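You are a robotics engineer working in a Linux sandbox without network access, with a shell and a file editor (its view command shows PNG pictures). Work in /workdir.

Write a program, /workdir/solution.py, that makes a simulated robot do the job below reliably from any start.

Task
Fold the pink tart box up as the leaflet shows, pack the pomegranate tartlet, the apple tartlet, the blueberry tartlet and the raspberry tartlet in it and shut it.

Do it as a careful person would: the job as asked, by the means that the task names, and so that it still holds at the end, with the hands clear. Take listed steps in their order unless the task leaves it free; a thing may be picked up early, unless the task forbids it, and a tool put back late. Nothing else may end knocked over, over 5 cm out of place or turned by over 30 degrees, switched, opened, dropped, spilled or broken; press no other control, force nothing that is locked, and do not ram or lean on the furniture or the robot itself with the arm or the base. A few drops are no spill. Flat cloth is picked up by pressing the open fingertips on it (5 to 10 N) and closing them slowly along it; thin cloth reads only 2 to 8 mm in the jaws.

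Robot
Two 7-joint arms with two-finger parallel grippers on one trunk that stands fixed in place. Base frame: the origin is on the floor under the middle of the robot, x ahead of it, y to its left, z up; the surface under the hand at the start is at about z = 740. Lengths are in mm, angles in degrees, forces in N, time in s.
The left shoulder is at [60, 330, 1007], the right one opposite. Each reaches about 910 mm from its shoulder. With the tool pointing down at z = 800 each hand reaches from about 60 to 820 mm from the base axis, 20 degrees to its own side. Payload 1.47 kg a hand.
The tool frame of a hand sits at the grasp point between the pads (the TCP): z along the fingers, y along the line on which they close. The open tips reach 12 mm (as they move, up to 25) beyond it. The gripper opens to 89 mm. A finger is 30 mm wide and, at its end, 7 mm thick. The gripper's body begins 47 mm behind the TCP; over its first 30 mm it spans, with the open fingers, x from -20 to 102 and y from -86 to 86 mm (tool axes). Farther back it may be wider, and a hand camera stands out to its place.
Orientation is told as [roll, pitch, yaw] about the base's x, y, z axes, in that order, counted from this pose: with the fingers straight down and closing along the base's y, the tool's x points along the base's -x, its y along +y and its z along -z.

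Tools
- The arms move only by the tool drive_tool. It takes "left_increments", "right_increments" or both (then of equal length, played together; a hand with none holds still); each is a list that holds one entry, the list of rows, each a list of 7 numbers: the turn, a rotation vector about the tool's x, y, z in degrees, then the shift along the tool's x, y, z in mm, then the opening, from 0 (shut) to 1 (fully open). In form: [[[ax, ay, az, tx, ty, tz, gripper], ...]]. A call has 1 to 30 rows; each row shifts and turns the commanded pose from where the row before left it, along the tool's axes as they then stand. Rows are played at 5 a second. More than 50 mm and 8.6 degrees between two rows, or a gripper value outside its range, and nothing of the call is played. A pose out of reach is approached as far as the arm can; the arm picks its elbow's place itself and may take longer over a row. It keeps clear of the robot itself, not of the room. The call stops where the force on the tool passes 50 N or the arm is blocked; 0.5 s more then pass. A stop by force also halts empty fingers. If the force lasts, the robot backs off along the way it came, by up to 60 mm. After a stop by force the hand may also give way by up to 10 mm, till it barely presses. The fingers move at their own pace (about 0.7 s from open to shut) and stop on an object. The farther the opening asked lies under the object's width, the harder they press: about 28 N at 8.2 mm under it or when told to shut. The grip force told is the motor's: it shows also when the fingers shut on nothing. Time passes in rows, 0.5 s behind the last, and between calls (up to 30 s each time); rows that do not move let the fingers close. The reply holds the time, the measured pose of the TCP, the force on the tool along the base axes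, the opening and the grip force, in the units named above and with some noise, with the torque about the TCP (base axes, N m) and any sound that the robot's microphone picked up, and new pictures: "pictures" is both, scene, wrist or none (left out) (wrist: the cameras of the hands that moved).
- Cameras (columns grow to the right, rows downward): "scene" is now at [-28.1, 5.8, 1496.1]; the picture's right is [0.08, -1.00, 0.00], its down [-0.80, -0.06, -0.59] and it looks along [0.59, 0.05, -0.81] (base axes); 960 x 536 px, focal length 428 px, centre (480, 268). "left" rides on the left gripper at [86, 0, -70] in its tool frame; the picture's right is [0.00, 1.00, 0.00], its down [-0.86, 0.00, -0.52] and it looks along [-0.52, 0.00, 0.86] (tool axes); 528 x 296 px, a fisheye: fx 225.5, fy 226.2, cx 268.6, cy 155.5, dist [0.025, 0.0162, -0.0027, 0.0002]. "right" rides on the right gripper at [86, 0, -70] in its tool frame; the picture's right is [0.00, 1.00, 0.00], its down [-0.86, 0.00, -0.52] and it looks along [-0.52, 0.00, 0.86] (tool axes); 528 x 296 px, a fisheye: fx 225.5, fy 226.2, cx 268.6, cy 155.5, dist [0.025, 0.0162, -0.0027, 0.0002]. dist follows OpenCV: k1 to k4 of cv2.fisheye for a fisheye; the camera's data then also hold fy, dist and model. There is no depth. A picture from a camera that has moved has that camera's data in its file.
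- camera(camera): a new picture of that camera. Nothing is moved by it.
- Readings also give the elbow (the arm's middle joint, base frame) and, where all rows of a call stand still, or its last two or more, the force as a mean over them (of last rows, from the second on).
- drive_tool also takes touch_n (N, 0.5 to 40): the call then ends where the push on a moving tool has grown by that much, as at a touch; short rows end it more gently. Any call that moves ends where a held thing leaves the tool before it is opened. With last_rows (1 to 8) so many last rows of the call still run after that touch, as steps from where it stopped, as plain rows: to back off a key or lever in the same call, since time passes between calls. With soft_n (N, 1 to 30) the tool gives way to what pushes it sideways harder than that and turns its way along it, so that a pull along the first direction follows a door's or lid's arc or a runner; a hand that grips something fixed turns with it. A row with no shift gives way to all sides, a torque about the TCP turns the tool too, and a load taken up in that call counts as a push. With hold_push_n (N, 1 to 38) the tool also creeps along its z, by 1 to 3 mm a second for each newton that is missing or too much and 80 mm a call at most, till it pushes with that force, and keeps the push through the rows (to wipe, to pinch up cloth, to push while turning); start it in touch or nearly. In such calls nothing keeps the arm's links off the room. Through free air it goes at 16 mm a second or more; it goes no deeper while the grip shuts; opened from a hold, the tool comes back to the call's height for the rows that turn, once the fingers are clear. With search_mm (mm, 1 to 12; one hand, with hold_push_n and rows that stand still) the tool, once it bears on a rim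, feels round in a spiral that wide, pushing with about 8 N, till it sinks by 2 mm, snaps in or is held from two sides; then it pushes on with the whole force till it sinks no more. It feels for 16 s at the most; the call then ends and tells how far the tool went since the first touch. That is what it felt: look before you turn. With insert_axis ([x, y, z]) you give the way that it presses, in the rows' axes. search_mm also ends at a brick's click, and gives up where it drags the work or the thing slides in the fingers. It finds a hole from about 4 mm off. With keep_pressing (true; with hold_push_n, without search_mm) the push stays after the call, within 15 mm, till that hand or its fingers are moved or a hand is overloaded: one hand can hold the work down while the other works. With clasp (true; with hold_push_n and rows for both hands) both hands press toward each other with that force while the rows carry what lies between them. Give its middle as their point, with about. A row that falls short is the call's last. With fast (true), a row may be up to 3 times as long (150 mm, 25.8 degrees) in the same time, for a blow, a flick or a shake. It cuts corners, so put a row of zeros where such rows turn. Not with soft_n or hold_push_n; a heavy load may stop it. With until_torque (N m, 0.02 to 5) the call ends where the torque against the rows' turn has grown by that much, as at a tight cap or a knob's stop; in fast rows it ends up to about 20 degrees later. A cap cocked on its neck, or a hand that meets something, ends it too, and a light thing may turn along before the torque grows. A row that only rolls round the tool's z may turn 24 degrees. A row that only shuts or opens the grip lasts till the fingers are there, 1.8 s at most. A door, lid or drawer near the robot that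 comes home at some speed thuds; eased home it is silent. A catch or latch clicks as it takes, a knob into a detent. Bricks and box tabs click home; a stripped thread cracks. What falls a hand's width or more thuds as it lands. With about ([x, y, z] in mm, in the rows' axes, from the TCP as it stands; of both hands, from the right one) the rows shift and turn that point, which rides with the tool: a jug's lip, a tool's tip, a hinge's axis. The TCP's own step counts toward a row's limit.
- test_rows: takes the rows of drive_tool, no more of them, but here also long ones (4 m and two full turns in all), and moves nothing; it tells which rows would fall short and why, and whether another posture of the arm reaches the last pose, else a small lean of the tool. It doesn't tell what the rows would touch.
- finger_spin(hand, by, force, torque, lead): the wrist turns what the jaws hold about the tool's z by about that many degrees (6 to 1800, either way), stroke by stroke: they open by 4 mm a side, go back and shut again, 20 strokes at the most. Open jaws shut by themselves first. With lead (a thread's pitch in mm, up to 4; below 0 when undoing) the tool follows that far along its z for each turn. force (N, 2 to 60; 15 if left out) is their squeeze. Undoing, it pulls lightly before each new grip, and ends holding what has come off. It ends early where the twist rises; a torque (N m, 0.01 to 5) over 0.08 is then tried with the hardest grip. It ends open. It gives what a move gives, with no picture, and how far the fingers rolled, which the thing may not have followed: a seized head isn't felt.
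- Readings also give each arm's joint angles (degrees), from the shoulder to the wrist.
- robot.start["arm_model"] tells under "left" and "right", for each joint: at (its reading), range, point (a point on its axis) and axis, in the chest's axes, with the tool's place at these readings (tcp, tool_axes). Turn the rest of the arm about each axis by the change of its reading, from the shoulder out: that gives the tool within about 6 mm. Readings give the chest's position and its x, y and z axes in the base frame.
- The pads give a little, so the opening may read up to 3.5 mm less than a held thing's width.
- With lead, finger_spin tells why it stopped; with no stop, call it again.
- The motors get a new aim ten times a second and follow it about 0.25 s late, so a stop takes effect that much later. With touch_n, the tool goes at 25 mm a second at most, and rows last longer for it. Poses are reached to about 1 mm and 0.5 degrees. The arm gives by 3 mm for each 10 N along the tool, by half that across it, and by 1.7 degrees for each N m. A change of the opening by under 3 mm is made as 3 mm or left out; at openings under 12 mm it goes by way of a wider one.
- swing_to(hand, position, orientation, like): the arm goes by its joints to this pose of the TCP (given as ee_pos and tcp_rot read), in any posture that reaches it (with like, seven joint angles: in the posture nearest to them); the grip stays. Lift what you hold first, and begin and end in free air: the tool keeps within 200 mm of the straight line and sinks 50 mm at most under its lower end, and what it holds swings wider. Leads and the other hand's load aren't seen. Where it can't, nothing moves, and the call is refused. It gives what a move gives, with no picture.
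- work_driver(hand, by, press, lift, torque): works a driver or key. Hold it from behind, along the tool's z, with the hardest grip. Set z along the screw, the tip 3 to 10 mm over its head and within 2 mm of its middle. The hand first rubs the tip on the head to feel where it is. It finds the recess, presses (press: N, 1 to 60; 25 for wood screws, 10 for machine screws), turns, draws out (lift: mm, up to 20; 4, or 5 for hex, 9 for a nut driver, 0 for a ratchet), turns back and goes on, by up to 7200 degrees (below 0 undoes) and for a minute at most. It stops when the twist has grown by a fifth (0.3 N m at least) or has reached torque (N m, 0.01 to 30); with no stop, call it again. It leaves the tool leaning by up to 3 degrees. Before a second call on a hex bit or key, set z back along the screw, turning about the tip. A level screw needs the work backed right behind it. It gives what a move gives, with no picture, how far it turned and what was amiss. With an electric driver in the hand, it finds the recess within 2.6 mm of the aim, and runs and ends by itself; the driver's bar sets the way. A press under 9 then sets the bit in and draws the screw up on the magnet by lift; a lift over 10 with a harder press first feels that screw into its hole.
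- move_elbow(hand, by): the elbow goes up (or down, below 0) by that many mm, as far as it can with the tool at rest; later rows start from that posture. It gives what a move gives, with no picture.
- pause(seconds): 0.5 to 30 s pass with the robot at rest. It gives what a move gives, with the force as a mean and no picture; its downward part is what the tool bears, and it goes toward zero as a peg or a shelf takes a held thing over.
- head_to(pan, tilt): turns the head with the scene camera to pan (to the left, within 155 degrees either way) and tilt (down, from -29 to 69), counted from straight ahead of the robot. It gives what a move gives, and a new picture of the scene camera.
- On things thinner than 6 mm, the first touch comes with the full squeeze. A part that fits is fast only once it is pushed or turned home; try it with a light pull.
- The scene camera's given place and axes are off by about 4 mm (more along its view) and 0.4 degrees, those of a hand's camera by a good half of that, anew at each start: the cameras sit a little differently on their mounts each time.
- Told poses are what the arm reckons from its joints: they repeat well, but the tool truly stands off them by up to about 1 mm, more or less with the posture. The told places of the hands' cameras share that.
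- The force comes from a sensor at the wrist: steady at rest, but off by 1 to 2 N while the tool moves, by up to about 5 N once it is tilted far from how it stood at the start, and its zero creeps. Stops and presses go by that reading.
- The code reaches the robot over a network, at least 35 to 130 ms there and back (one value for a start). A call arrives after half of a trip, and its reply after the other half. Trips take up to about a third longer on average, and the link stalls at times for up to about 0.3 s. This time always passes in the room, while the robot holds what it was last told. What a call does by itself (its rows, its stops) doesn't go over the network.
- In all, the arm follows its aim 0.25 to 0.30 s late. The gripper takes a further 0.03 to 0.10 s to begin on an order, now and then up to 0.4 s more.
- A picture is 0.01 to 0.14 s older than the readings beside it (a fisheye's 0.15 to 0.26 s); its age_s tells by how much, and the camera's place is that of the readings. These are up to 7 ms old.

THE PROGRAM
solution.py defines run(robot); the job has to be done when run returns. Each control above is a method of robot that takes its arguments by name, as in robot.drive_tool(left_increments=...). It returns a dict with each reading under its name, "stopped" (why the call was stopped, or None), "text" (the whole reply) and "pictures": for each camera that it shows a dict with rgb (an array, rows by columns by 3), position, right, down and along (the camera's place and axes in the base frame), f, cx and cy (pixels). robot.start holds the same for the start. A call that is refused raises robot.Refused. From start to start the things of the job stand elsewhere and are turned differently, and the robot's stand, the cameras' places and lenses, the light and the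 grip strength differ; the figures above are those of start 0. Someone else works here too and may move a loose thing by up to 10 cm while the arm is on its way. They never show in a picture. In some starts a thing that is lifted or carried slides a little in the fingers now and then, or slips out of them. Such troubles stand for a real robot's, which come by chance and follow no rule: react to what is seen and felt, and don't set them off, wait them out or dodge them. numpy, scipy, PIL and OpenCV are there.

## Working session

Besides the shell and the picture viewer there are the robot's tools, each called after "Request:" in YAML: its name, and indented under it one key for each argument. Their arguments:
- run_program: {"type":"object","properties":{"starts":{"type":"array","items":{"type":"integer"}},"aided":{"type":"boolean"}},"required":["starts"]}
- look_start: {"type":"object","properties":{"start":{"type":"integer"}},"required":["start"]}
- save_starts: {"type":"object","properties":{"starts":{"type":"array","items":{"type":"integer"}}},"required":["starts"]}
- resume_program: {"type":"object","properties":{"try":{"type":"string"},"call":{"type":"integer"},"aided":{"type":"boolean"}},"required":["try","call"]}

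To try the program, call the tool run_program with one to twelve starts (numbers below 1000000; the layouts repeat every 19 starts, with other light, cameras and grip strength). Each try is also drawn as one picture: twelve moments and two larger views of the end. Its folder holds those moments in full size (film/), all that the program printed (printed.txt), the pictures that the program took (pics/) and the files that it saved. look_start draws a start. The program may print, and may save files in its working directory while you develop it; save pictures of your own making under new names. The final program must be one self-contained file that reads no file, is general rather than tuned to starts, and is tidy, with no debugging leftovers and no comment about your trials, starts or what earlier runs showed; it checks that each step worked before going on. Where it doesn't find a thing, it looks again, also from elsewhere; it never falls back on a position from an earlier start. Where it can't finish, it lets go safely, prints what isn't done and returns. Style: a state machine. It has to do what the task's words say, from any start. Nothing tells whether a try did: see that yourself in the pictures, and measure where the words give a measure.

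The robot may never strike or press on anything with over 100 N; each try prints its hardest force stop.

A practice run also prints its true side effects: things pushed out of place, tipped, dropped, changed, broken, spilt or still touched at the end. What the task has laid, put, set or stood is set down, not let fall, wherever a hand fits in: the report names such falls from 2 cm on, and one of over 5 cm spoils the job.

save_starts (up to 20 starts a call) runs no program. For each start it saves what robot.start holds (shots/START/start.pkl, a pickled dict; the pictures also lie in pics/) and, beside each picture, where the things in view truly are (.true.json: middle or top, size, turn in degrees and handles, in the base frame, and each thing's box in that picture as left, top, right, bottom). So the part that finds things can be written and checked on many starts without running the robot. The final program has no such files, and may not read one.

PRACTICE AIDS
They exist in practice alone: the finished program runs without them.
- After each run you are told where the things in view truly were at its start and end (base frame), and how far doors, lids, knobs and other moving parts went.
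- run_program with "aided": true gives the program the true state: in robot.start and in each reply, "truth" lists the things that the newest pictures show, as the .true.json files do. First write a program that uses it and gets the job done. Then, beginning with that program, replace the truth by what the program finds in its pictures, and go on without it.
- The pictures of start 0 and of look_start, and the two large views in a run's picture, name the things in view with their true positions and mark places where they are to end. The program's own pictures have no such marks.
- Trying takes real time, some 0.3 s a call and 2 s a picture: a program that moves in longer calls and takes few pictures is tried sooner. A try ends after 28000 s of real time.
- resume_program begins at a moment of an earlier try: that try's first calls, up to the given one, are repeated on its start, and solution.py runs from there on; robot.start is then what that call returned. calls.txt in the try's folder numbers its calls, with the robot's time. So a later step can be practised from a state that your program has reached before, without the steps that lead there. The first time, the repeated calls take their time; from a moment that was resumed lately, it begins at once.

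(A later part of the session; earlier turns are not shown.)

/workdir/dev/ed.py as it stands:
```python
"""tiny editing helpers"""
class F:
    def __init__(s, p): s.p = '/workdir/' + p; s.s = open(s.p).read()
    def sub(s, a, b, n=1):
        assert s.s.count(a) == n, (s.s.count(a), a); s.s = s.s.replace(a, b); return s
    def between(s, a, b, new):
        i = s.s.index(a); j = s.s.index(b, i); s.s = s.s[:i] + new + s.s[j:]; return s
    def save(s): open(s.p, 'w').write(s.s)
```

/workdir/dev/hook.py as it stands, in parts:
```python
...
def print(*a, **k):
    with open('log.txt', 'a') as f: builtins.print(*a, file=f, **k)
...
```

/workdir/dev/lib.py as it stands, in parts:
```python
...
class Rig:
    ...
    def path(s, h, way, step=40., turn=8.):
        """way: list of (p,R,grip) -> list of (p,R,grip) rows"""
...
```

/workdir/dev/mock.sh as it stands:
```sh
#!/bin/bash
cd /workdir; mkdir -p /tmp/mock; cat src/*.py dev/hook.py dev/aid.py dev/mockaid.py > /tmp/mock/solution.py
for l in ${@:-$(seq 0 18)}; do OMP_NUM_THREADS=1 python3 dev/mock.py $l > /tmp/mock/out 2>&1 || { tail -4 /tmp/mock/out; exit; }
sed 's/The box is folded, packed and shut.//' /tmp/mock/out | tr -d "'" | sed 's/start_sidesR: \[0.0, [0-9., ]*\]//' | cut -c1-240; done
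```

```bash
cd /workdir; python3 - <<'E'
for s,a,b in ((218,0,75),(219,60,215),(222,60,215)):
    L=[l.split() for l in open(f'runs/053_start{s}/calls.txt')]
    t=0;o=[]
    for l in L:
        d=float(l[1])-t;t=float(l[1])
        if a<t<b: o.append(f"{l[0]}:{l[3][:3] if l[3]!='drive_tool' else ''}{d:.1f}")
    print(s,*o)
E
ls runs/053_start218/film; ls runs/053_start218/pics | grep png | head -20 | tr '\n' ' '
```

```text
218 1:swi3.2 2:swi3.8 3:hea1.1 4:5.5 5:cam0.1 6:3.1 7:cam0.1 8:2.2 9:cam0.0 10:2.4 11:3.4 12:2.4 13:cam0.0 14:3.2 15:cam0.1 16:2.2 17:cam0.0 18:2.3 19:2.4 20:3.4 21:cam0.0 22:2.1 23:2.8 24:cam0.1 25:2.3 26:1.0 27:2.2 28:2.1 29:2.2 30:2.2 31:1.2 32:1.2 33:2.2 34:1.5 35:1.2 36:1.5 37:1.1 38:1.0 39:3.4 40:1.0 41:1.6 42:cam0.0
219 35:1.1 36:1.1 37:1.0 38:1.3 39:1.8 40:cam0.0 41:1.7 42:cam0.1 43:1.8 44:1.0 45:2.2 46:2.9 47:cam0.0 48:2.1 49:swi2.2 50:1.8 51:2.1 52:6.8 53:2.0 54:2.4 55:2.0 56:6.8 57:2.0 58:1.8 59:2.3 60:cam0.1 61:5.9 62:pau12.6 63:1.6 64:2.2 65:cam0.1 66:5.0 67:2.0 68:1.0 69:1.3 70:2.4 71:1.2 72:2.2 73:1.7 74:1.8 75:cam0.1 76:2.9 77:3.7 78:cam0.1 79:1.7 80:1.2 81:2.2 82:2.4 83:cam0.1 84:4.6 85:pau18.6 86:1.6 87:2.6 88:cam0.1 89:7.5 90:1.9 91:1.8 92:cam0.1 93:7.3 94:2.2
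222 30:1.8 31:1.2 32:1.7 33:2.0 34:cam0.1 35:2.4 36:1.1 37:2.2 38:1.1 39:1.0 40:1.0 41:1.3 42:1.8 43:cam0.1 44:2.0 45:cam0.0 46:1.7 47:1.1 48:2.2 49:2.4 50:cam0.1 51:1.9 52:swi2.2 53:1.8 54:2.1 55:6.8 56:1.9 57:2.4 58:2.0 59:6.9 60:1.8 61:1.9 62:2.2 63:cam0.1 64:5.7 65:pau12.6 66:1.8 67:2.2 68:cam0.1 69:5.3 70:1.3 71:1.0 72:1.2 73:2.9 74:1.4 75:2.4 76:1.6 77:1.9 78:cam0.1 79:3.5 80:4.6 81:cam0.1 82:1.8 83:1.0 84:2.3 85:2.4 86:cam0.1 87:4.7 88:pau18.5 89:1.7 90:1.8 91:cam0.1 92:7.5 93:1.9
00_0s.png
01_19s.png
02_54s.png
03_81s.png
04_122s.png
05_162s.png
06_240s.png
07_298s.png
08_419s.png
09_520s.png
10_678s.png
11_705s.png
000_left.png 000_right.png 000_scene.png 004_scene.png 007_right.png 009_right.png 012_right.png 017_left.png 020_left.png 022_left.png 027_right.png 031_left.png 054_right.png 058_left.png 069_left.png 071_left.png 077_right.png 094_right.png 101_right.png 108_right.png 
```

View /workdir/runs/053_start218/film.png

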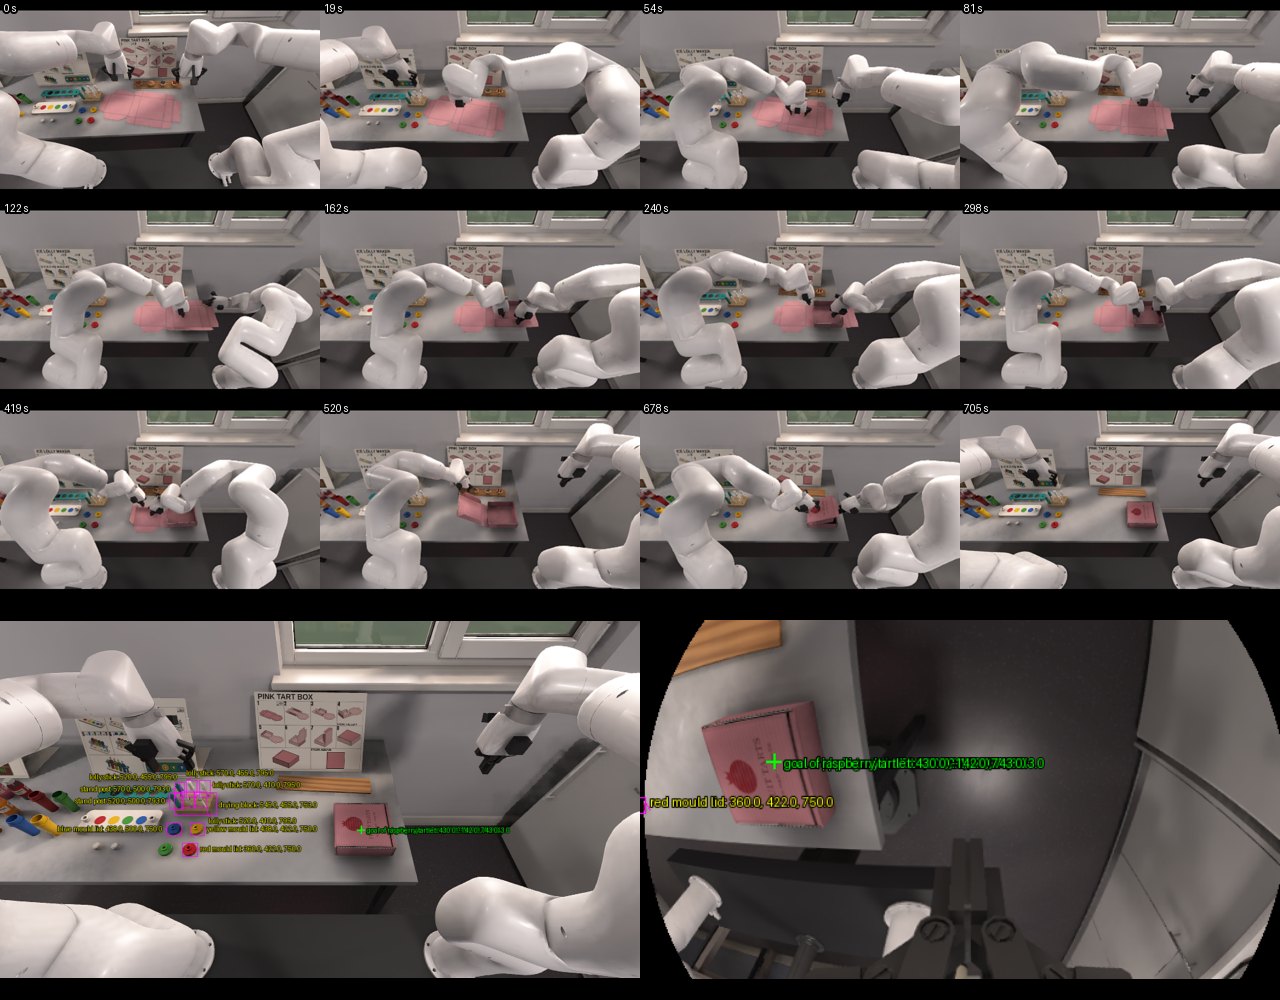

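```bash
cd /workdir; cat dev/mock.py; grep -l "passed its limit" runs/03[3-9]*/log.txt runs/04*/log.txt 2>/dev/null | while read f; do echo $f $(grep "passed its limit" $f | grep -v "^  #" | cut -c1-50); done; sed -n '/== set_sides/,/== fold_front/p' runs/043_start199/log.txt | cut -c1-200
```

```text
"""Kinematic stand-in for the robot: catches Python errors and checks reach. usage: mock.py layout"""
import sys, os, pickle, json, runpy, numpy as np
sys.path.insert(0, '/workdir/dev'); import lib
from scipy.spatial.transform import Rotation as Rot
class Robot:
    class Refused(Exception): pass
    def __init__(s, layout):
        s.start = pickle.load(open(f'/workdir/shots/{layout}/start.pkl', 'rb')); T = {}
        for c in ('scene', 'left', 'right'):
            for t in json.load(open(f'/workdir/shots/{layout}/pics/000_{c}.true.json'))['things']: T[t['name']] = t
        s.start['truth'] = list(T.values()); s.t = 0.; s.n = 0
        s.K = {h: lib.Kin(s.start, h) for h in ('left', 'right')}
        s.q = {h: np.array(s.start[h + '_joint angles']) for h in s.K}; s.o = {h: 88.9 for h in s.K}
        s.P = {h: (np.array(s.start[h + '_ee_pos']), lib.rpy(*s.start[h + '_tcp_rot'])) for h in s.K}; s.tag = ''; s.ext = {}; s.ik = True
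    def reply(s):
        r = {k: v for k, v in s.start.items() if k not in ('pictures', 'truth', 'arm_model')}; r.update(clock=s.t, text='heard: click', pictures={}, stopped=None); s.n += 1
        for h in s.K: r.update({h + '_ee_pos': s.P[h][0].tolist(), h + '_tcp_rot': lib.to_rpy(s.P[h][1]).tolist(), h + '_opening': s.o[h], h + '_joint angles': s.q[h].tolist(), h + '_finger_force': 3.})
        return r
    def solve(s, h, seed=None):
        if not s.ik: return
        s.q[h], e = s.K[h].ik(*s.P[h], s.q[h] if seed is None else seed, n=20 if seed is None else 80)
        q = s.q[h]; w = s.K[h].fk(q)[2][5]; d = np.linalg.norm(w - s.K[h].pt[1])
        x = s.ext.setdefault((s.tag, h), [0, 0, 0, 0]); x[:] = max(x[0], e), max(x[1], d), max(x[2], q[3]), max(x[3], abs(q[6]))
    def drive_tool(s, left_increments=None, right_increments=None, pictures=None, **kw):
        n = set()
        for h, rows in (('left', left_increments), ('right', right_increments)):
            if rows is None: continue
            json.dumps(rows); json.dumps(kw); n.add(len(rows[0])); assert 1 <= len(rows[0]) <= 30
            for k, r in enumerate(rows[0]):
                assert np.linalg.norm(r[:3]) <= 8.6 and np.linalg.norm(r[3:6]) <= 50 and 0 <= r[6] <= 1, r
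                p, R = s.P[h]; s.P[h] = p + R @ np.array(r[3:6]), R @ Rot.from_rotvec(np.radians(r[:3])).as_matrix(); s.o[h] = r[6] * 88.9
                if np.abs(r[:6]).max() > 1e-6 and (k % 2 or k == len(rows[0]) - 1): s.solve(h)
        assert len(n) == 1; s.t += .2 * n.pop() + .6
        return s.reply()
    def swing_to(s, hand, position, orientation, like):
        json.dumps([position, orientation, like]); s.P[hand] = np.array(position), lib.rpy(*orientation); s.solve(hand, like); s.t += 4; return s.reply()
    def move_elbow(s, hand, by): json.dumps(by); return s.reply()
    def pause(s, seconds): assert .5 <= seconds <= 30; s.t += seconds; return s.reply()
    def head_to(s, pan, tilt): json.dumps([pan, tilt]); return dict(s.reply(), pictures={'scene': s.start['pictures']['scene']})
    def camera(s, camera):
        c = dict(s.start['pictures'][camera])
        if camera != 'scene':
            p, R = s.P[camera]; A = R @ lib.CAM_AXES; c.update(position=p + R @ lib.CAM_POS, right=A[:, 0], down=A[:, 1], along=A[:, 2])
        return dict(pictures={camera: c}, text='', stopped=None, truth=s.start['truth'])
if __name__ == '__main__':
    d = '/tmp/mock/' + sys.argv[1]; os.makedirs(d, exist_ok=True); os.chdir(d); open('log.txt', 'w')
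    r = Robot(int(sys.argv[1])); runpy.run_path('/tmp/mock/solution.py')['run'](r); print(sys.argv[1], 'ok', round(r.t), r.n, {k[0] + k[1][0].upper(): np.round(v, 2).tolist() for k, v in r.ext.items() if v[0] > .01 or v[1] > 725 or v[2] > 174 or v[3] > 150}, open('log.txt').read().splitlines()[-2])
runs/033_start137/log.txt set_sides: stopped in row 18 (left hand): the forc
runs/035_start172/log.txt shut_lid: stopped in row 10 (left hand): the force shut_lid: stopped in row 10 (left hand): the force shut_lid: stopped in row 10 (left hand): the force shut_lid: stopped in row 11 (left hand): the force shut_lid: stopped in row 10 (left hand): the force shut_lid: stopped in row 10 (left hand): the force shut_lid: stopped in row 11 (left hand): the force
runs/035_start187/log.txt set_sides: stopped in row 18 (left hand): the forc
runs/035_start189/log.txt set_sides: stopped in row 18 (left hand): the forc
runs/036_start172/log.txt shut_lid: stopped in row 10 (left hand): the force shut_lid: stopped in row 11 (left hand): the force shut_lid: stopped in row 10 (left hand): the force shut_lid: stopped in row 10 (left hand): the force shut_lid: stopped in row 10 (left hand): the force
== set_sides t137 #74
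  #75 t143 drive R [ 71.5 -53.6  26.3] F[ 6.5 -3.3 16.6] o0.0/22.6 e1279
  #76 t155 pause
  #77 t157 drive R [124.1 -55.7  76.5] F[ 0.1 -0.1 -0.3] o0.0/20.8 e1275
  #78 t159 drive R [ -39.4 -171.2  148. ] F[-0.2 -0.1  0.1] o0.0/21.5 e1266
   box [ 429.7 -189.8] -1.2 m1 err [-0.3 -1.8] -0.2 tilt 0 FS=91/90 FFE=-24/-24 FBE=0/-24
== set_sides t159 #79
  #80 t164 drive R [-69.3 -53.   24.6] F[-16.1  -6.3  22.9] o0.0/21.7 e1301
  #81 t176 pause
  #82 t178 drive R [-125.1  -55.    76. ] F[0.3 0.  0.7] o0.0/21.1 e1294
  #83 t180 drive R [ -39.  -172.   147.8] F[-0.1 -0.2  0.2] o0.0/21.1 e1266
   box [ 431.1 -189.2] -1.0 m2 err [ 0.1 -1.2] 0.0 tilt 0 NS=93/94 NFE=-41/-38 NBE=0/-38
== set_sides t180 #84
== fold_front_ears t180 #84
```

```bash
cd /workdir; for r in 033_start137 035_start187 035_start189; do grep -B7 -A3 "^  #.*passed its limit" runs/$r/log.txt | cut -c1-190 | head -12; echo; done; echo; for f in runs/03[3-6]*/log.txt; do awk '/== set_sides/{s=1} /== fold_front/{s=0} s&&/drive R/&&p==""{l=$0} /pause/&&s{print l}' $f | sed -n 2p | cut -c1-80; done | sort -t'[' -k3 | awk '{$1="";$2="";$3="";print}' | head -50
```

```text
== set_sides t110 #60
  #61 t115 drive R [ 71.1 -53.2  26.5] F[ 5.7 -4.2 16.2] o0.0/21.9 e1270
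  #62 t128 pause
  #63 t130 drive R [124.  -55.2  76.6] F[-0.1  0.2 -0.8] o0.0/23.0 e1265
  #64 t132 drive R [ -39.8 -169.8  147.3] F[-0.1  0.2 -0.3] o0.0/22.4 e1273
   box [ 442.8 -140.3] 0.6 m1 err [-0.2 -2.3] -0.4 tilt 0 NS=42/48 FS=91/90 FFE=-24/-24 FBE=0/-24
== set_sides t132 #65
  #66 t137 drive R [-68.7 -52.6  27.8] F[-2.   1.3  6.2] o0.0/22.6 e1298 j[-13, 2, 27, 148, 25, 41, -6] stopped in row 18 (left hand): the force on the tool passed its limit at 54 N (the rea
set_sides: stopped in row 18 (left hand): the force on the tool passed its limit at 54 N (the readings are from after the stop); the commanded pose is now the measured one
== recover t137 #66
  #67 t138 drive R [-59.1 -66.7  77.3] F[-0.3 -0.1 -0.5] o0.0/22.2 e1303

== set_sides t126 #72
  #73 t131 drive R [ 70.5 -52.4  26.1] F[ 6.5 -4.1 16.6] o0.0/22.0 e1276
  #74 t143 pause
  #75 t145 drive R [124.  -54.8  76.8] F[-0.2  0.5 -0.2] o0.0/23.2 e1272
  #76 t147 drive R [ -39.8 -170.6  147.3] F[0.1 0.4 0.2] o0.0/22.7 e1257
   box [ 428.6 -145.1] -0.7 m1 err [ 2.6 -3.1] -0.7 tilt 0 FS=92/90 FFE=-24/-24 FBE=0/-24
== set_sides t147 #77
  #78 t152 drive R [-69.8 -52.6  28.9] F[-1.8  1.2  6.4] o0.0/22.6 e1301 j[-18, -1, 33, 151, 28, 41, -6] stopped in row 18 (left hand): the force on the tool passed its limit at 50 N (the re
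set_sides: stopped in row 18 (left hand): the force on the tool passed its limit at 50 N (the readings are from after the stop); the commanded pose is now the measured one
== recover t152 #78
  #79 t154 drive R [-61.  -66.8  77.9] F[-0.2 -0.3  0.1] o0.0/22.7 e1304

== set_sides t119 #63
  #64 t124 drive R [ 70.7 -52.6  26. ] F[ 6.1 -2.5 15.6] o0.0/22.1 e1287
  #65 t137 pause
  #66 t138 drive R [125.5 -55.6  77.2] F[0.3 0.1 0. ] o0.0/22.2 e1283
  #67 t141 drive R [ -20.8 -170.   147.7] F[ 0.2 -0.2  0. ] o0.0/22.8 e1285
   box [ 400.5 -291.5] 0.6 m1 err [ 0.5 -1.5] 0.6 tilt 0 FS=88/88 FFE=-16/-16 FBE=0/-16
== set_sides t141 #68
  #69 t146 drive R [-70.8 -51.7  29.1] F[-2.2  0.6  7.5] o0.0/22.7 e1304 j[-24, -6, 13, 155, 19, 47, -26] stopped in row 18 (left hand): the force on the tool passed its limit at 50 N (the r
set_sides: stopped in row 18 (left hand): the force on the tool passed its limit at 50 N (the readings are from after the stop); the commanded pose is now the measured one
== recover t146 #69
  #70 t148 drive R [-60.9 -65.9  80. ] F[ 0.   0.  -0.1] o0.0/22.8 e1304


   R [-70.2 -51.8 24.7] F[-15.4 -7.7 25.1] o0.0/22.0 e1303
   R [-69.6 -50.8 24.9] F[-15.6 -3.4 25.4] o0.0/14.7 e1304
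   R [-68.9 -53. 24.5] F[-15.8 -7.3 25.2] o0.0/19.2 e1302
   R [-70.1 -52.6 24.9] F[-16. -6.9 24.7] o0.0/16.4 e1299
   R [-69.4 -52.7 24.3] F[-16. -6.9 24.7] o0.0/22.1 e1299
   R [-70.8 -53.1 24.8] F[-16. -8.2 25.9] o0.0/21.2 e1297
   R [-69.2 -52.4 25. ] F[-16.1 -5.1 22.7] o0.0/19.1 e1298
   R [-69.9 -52.3 24.9] F[-16.3 -6.7 24.9] o0.0/22.0 e1299
   R [-71.3 -52.8 24.3] F[-16.4 -6.6 24.1] o0.0/21.6 e1300
   R [-69.6 -52.3 24.9] F[-16.5 -6.6 22.5] o0.0/22.4 e1300
   R [-70.2 -53.6 24.4] F[-16.5 -7.3 26.4] o0.0/17.3 e1303
   R [-70.3 -52.8 24.1] F[-16.6 -5. 23.4] o0.0/21.6 e1295
   R [-69.8 -52.7 24.4] F[-16.7 -5.5 23.4] o0.0/21.9 e1300
   R [-70.2 -53.1 24.1] F[-16.7 -6.1 24.4] o0.0/14.2 e1299
   R [-70.2 -53. 23.9] F[-16.7 -7.7 27. ] o0.0/21.9 e1302
   R [-70.8 -52.1 24.4] F[-17.1 -6.9 26.7] o0.0/21.8 e1300
   R [-71.4 -53.3 23.9] F[-17.2 -9.3 26.4] o0.0/20.1 e1301
   R [-70.6 -52.9 24.1] F[-17.3 -8. 23.4] o0.0/22.3 e1299
   R [-69.5 -52.6 24.8] F[-17.4 -5.7 22.1] o0.0/14.1 e1299
   R [-70.2 -52.1 25.1] F[-17.6 -5.4 24. ] o0.0/21.8 e1285
   R [-70.5 -51.9 24.7] F[-17.6 -6.8 25.8] o0.0/22.8 e1304
   R [-70.9 -52.2 24.6] F[-17.6 -7.6 26.5] o0.0/22.2 e1296
   R [-69.5 -52.4 24.2] F[-17.7 -6.4 24.7] o0.0/15.9 e1299
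   R [-70.9 -52.4 24.3] F[-17.8 -7.3 24.7] o0.0/21.4 e1285
   R [-70.5 -51.9 24.6] F[-18.1 -6.2 25.6] o0.0/21.8 e1304
   R [-69.7 -53.4 24.2] F[-18.1 -9.1 28.1] o0.0/21.0 e1303
   R [-70. -53.3 24.4] F[-18.2 -6.5 27.3] o0.0/16.7 e1303
   R [-68.4 -53.2 23.7] F[-18.3 -6. 25.5] o0.0/22.3 e1292
   R [-70.7 -53.1 23.7] F[-18.6 -6.8 27.8] o0.0/21.8 e1300
   R [-71.6 -53.4 23.6] F[-18.6 -7. 25.5] o0.0/21.8 e1301
   R [-72.5 -51.5 24. ] F[-18.7 -3.9 27.8] o0.0/19.9 e1303
   R [-70.5 -53.2 23.9] F[-18.7 -7.7 27.3] o0.0/16.8 e1299
   R [-69.3 -51.7 24. ] F[-18.8 -5.9 27.2] o0.0/21.5 e1298
   R [-70.5 -52.1 23.4] F[-18.8 -6.5 26.9] o0.0/22.6 e1296
   R [-69.6 -52.1 24.2] F[-19. -6. 26.2] o0.0/21.7 e1303
   R [-70.5 -52.1 24.6] F[-19.3 -6.1 27.4] o0.0/15.2 e1298
   R [-70.1 -52.8 24. ] F[-19.9 -5.4 26.6] o0.0/21.7 e1298
   R [-66.7 -51.6 20. ] F[-8.4 -5.2 10.9] o0.0/21.9 e1300
   R [-67.2 -52.1 19.4] F[-9.8 -6.7 13.5] o0.0/21.8 e1296
```

```bash
cd /workdir; for k in FS NS; do for f in runs/03[3-6]*/log.txt; do sed -n '/== set_sides/,/== fold_front/p' $f | grep -o " $k=[0-9]*/*[0-9]* [NF]FE" | head -1 | sed 's/ [NF]FE//;s/ ..=//'; done | sort -n | tr '\n' ' '; echo; done; sed -n 1,40p dev/mockaid.py
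```

```text
88 88/87 88/87 88/87 88/88 88/88 88/88 89/87 89/88 89/89 90 90 90 90 90/88 90/88 90/89 90/89 90/90 90/90 91 91 91 91 91/90 91/90 91/90 91/90 91/90 92 92/90 92/91 92/91 92/91 92/91 93 93/91 93/92 93/92 
72 73 73 92/94 93 93 93 93/94 93/94 93/94 93/94 93/94 93/94 93/94 93/94 93/94 93/94 93/95 94 94 94 94 94 94 94 94 94/94 94/94 94/94 94/94 94/94 94/94 94/95 94/95 94/95 94/95 94/95 94/95 95/94 

# ---- mock stand-ins: everything turns out as expected
def _m(self, picture, expected, carried=()):
    self.folds.update(expected)
Job.measure = _m
def mount_error(p, b): return np.zeros(6)
EDGE = {5:(204,-203),7:(205,-400),10:(341,-250),11:(305,-250),12:(205,-400),13:(305,-300),14:(305,-352),15:(205,-200),18:(205,-400),0:(305,-350),3:(305,-350),4:(305,-250)}
import sys
def find_table(picture, corner, reach): return vec(*EDGE[int(sys.argv[1])]) if int(sys.argv[1]) in EDGE else _find_table(picture, corner, reach) if reach > 100 else corner
def search_box(*a): b = TRUTH['pink tart box']; return Frame(*b['centre'][:2], b['yaw'])
def fit_box(p, g, f, free=()): return g, f, 0
def find_board(p, b): return np.mean([TRUTH[k + ' tartlet']['centre'] for k in TARTLETS], 0)
PUT = {}
def find_tartlets(p, c, r): return []
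def name_tartlets(f, l): return {k: PUT.get(k, vec(*TRUTH[k + ' tartlet']['centre'][:2], 748)) for k in TARTLETS}
_sib = Job.set_into_box
def _s(self, hand, lean, slot): _sib(self, hand, lean, slot); builtins.print(hand[0].upper() + str(lean), end=' '); PUT[list(TARTLETS)[len(PUT)]] = self.box.point((*slot, 0))
Job.set_into_box = _s
Arms.opening = lambda s, h: 9.8 if 1 < s.reading[h + '_opening'] < 4 else s.reading[h + '_opening']
```

```bash
cd /workdir; python3 - <<'E'
for s,a,b in ((218,520,600),(211,500,640)):
    L=[l.split() for l in open(f'runs/053_start{s}/calls.txt')]
    t=0;o=[]
    for l in L:
        d=float(l[1])-t;t=float(l[1])
        if a<t<b: o.append(f"{l[0]}:{l[3][:3] if l[3]!='drive_tool' else ''}{d:.1f}")
    print(s,*o)
import glob,cv2,numpy as np
P=sorted(glob.glob('runs/053_start218/pics/*.png'))[-22:-10]
T=[]
for p in P:
    i=cv2.imread(p); cv2.putText(i,p.split('/')[-1],(5,20),0,0.6,(0,255,255),1); T.append(i)
cv2.imwrite('/tmp/v.png',np.vstack([np.hstack(T[i:i+3]) for i in (0,3,6,9)]))
E
```

```text
218 251:1.4 252:1.6 253:pau1.0 254:pau1.1 255:1.6 256:3.5 257:1.3 258:1.2 259:1.4 260:3.2 261:3.2 262:cam0.0 263:3.0 264:cam0.0 265:1.9 266:cam0.1 267:1.9 268:cam0.0 269:1.6 270:2.8 271:1.4 272:2.1 273:pau1.1 274:pau1.0 275:1.6 276:4.0 277:1.0 278:cam0.0 279:1.7 280:1.9 281:1.5 282:2.2 283:cam0.1 284:1.3 285:2.9 286:cam0.1 287:1.9 288:cam0.0 289:1.1 290:2.4 291:1.4 292:1.6 293:pau1.0 294:pau1.1 295:1.6 296:4.7 297:1.0 298:cam0.0 299:1.8 300:2.0 301:1.3
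211 237:2.4 238:1.4 239:1.5 240:pau1.1 241:pau1.1 242:1.5 243:5.0 244:1.0 245:cam0.0 246:1.7 247:1.8 248:1.4 249:2.2 250:cam0.0 251:1.3 252:3.2 253:4.1 254:cam0.1 255:1.9 256:cam0.0 257:1.1 258:2.4 259:1.3 260:2.4 261:pau1.0 262:pau1.1 263:1.5 264:4.4 265:1.1 266:cam0.1 267:1.7 268:1.9 269:1.4 270:2.2 271:cam0.1 272:1.2 273:2.6 274:cam0.0 275:2.0 276:cam0.0 277:1.2 278:2.6 279:1.4 280:1.7 281:1.0 282:0.8 283:pau1.1 284:pau1.0 285:1.6 286:4.1 287:1.0 288:cam0.0 289:4.9 290:1.9 291:1.1 292:1.4 293:1.2 294:1.1 295:1.6 296:2.2 297:cam0.0 298:5.8 299:cam0.0 300:2.0 301:cam0.0 302:1.9 303:cam0.0 304:1.1 305:2.4 306:1.4 307:1.5 308:pau1.1 309:pau1.0 310:1.6 311:3.4 312:0.9 313:cam0.1 314:1.9 315:2.0 316:1.4 317:2.1 318:cam0.1 319:2.3 320:cam0.0 321:3.4 322:1.6 323:4.7
```

View /tmp/v.png

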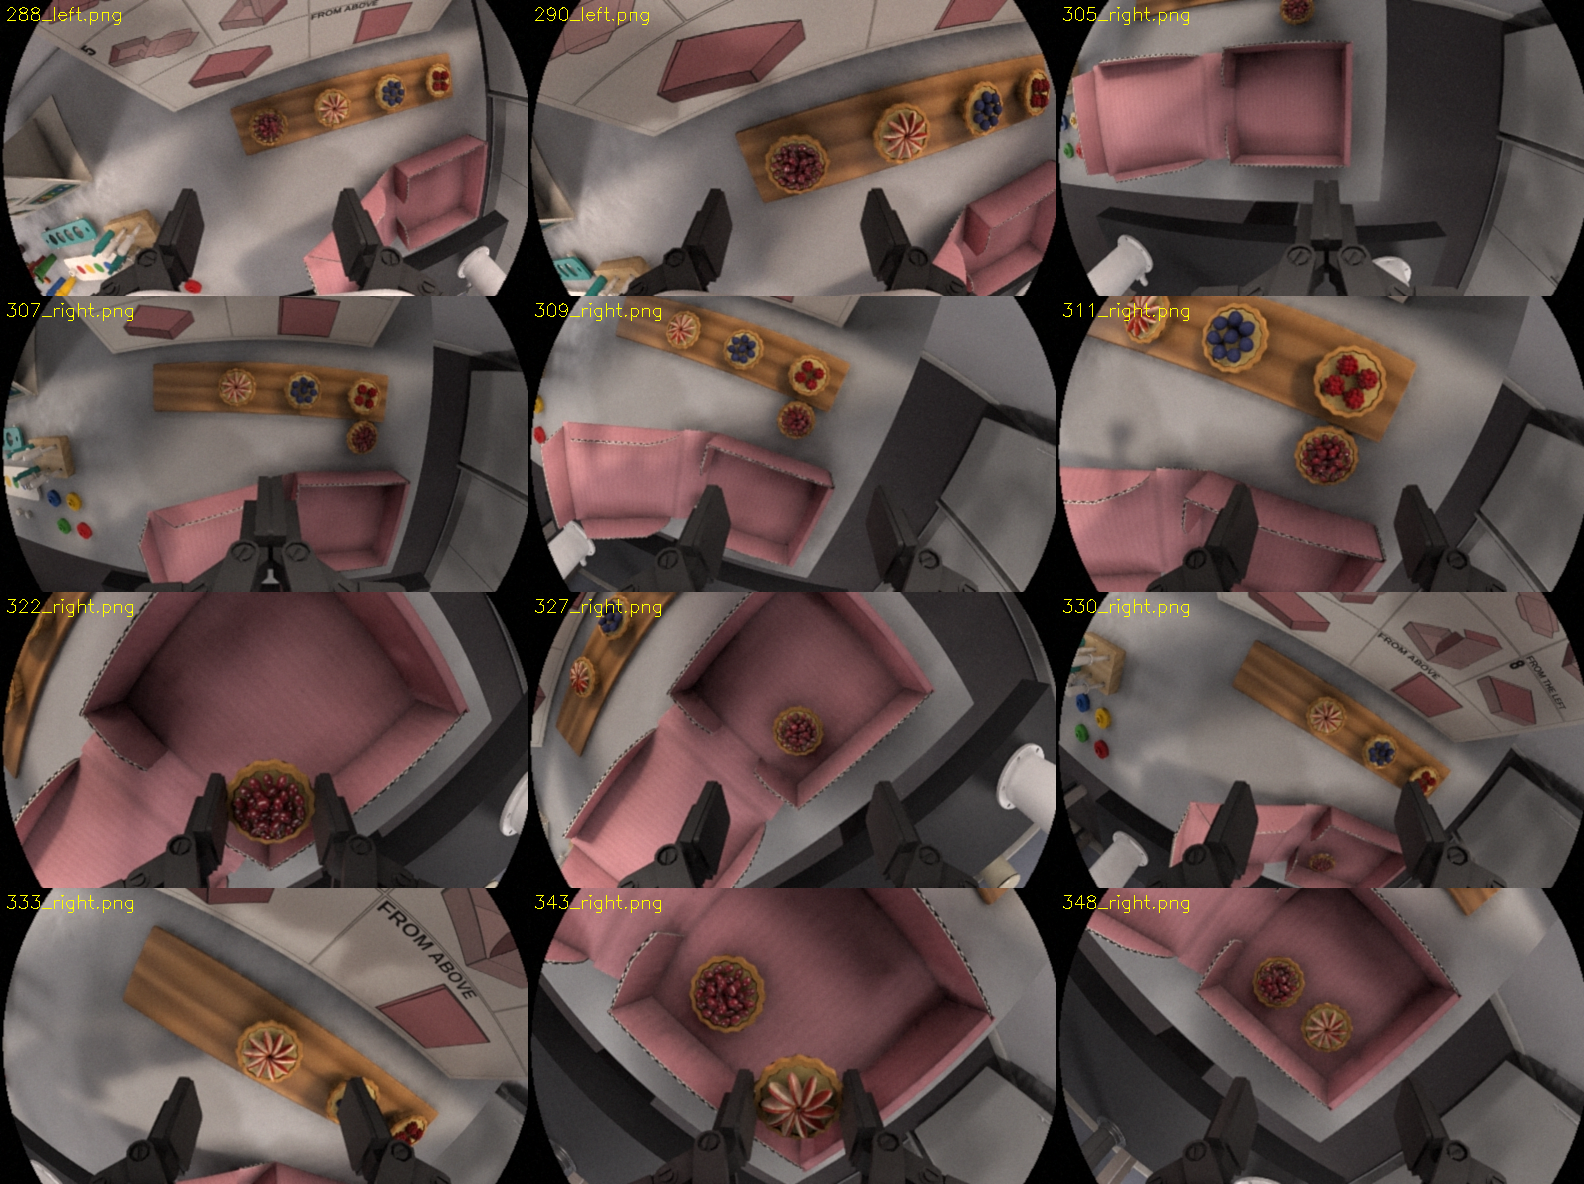

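```bash
cd /workdir; python3 - <<'E'
import sys; sys.path.insert(0,'dev')
from ed import F
m=F('dev/mock.py')
m.sub('''        if not s.ik: return
''','''        A, B = ([s.P[g][0] - np.linspace(0, 247, 12)[:, None] * s.P[g][1][:, 2] for g in ('left', 'right')])
        rad = np.interp(np.linspace(0, 247, 12), (0, 40, 70, 247), (15, 50, 60, 55))
        gap = (np.linalg.norm(A[:, None] - B[None], axis=2) - rad[:, None] - rad[None]).min()
        s.gap = getattr(s, 'gap', {}); s.gap[s.tag] = min(s.gap.get(s.tag, 999), gap)
        if not s.ik: return
''')
m.sub("open('log.txt').read().splitlines()[-2])","{k[:9]: round(v) for k, v in r.gap.items() if v < 75}, open('log.txt').read().splitlines()[-2])")
m.save()
E
timeout 550 dev/mock.sh 9 12 0
```

```text
L10 R10 R10 R10 9 ok 567 259 {} {place_bla: -28, set_sides: 14, fold_fron: 18, fold_back: 38, square_si: 49, bend_fron: 13, roll_fron: 24, lock_fron: 57, fold_flap: 59, fold_wing: 21, shut_lid: 61} 
R10 R10 R10 R10 12 ok 562 258 {} {place_bla: 42, set_sides: 14, fold_fron: 22, fold_back: 38, square_si: 49, bend_fron: 13, roll_fron: 24, lock_fron: 57, fold_flap: 59, fold_wing: 21, shut_lid: 61} 
L10 L10 R10 R10 0 ok 562 269 {} {set_sides: 14, fold_fron: 18, fold_back: 38, square_si: 49, bend_fron: 13, roll_fron: 24, lock_fron: 57, fold_flap: 59, fold_wing: 21, shut_lid: 61} 
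```

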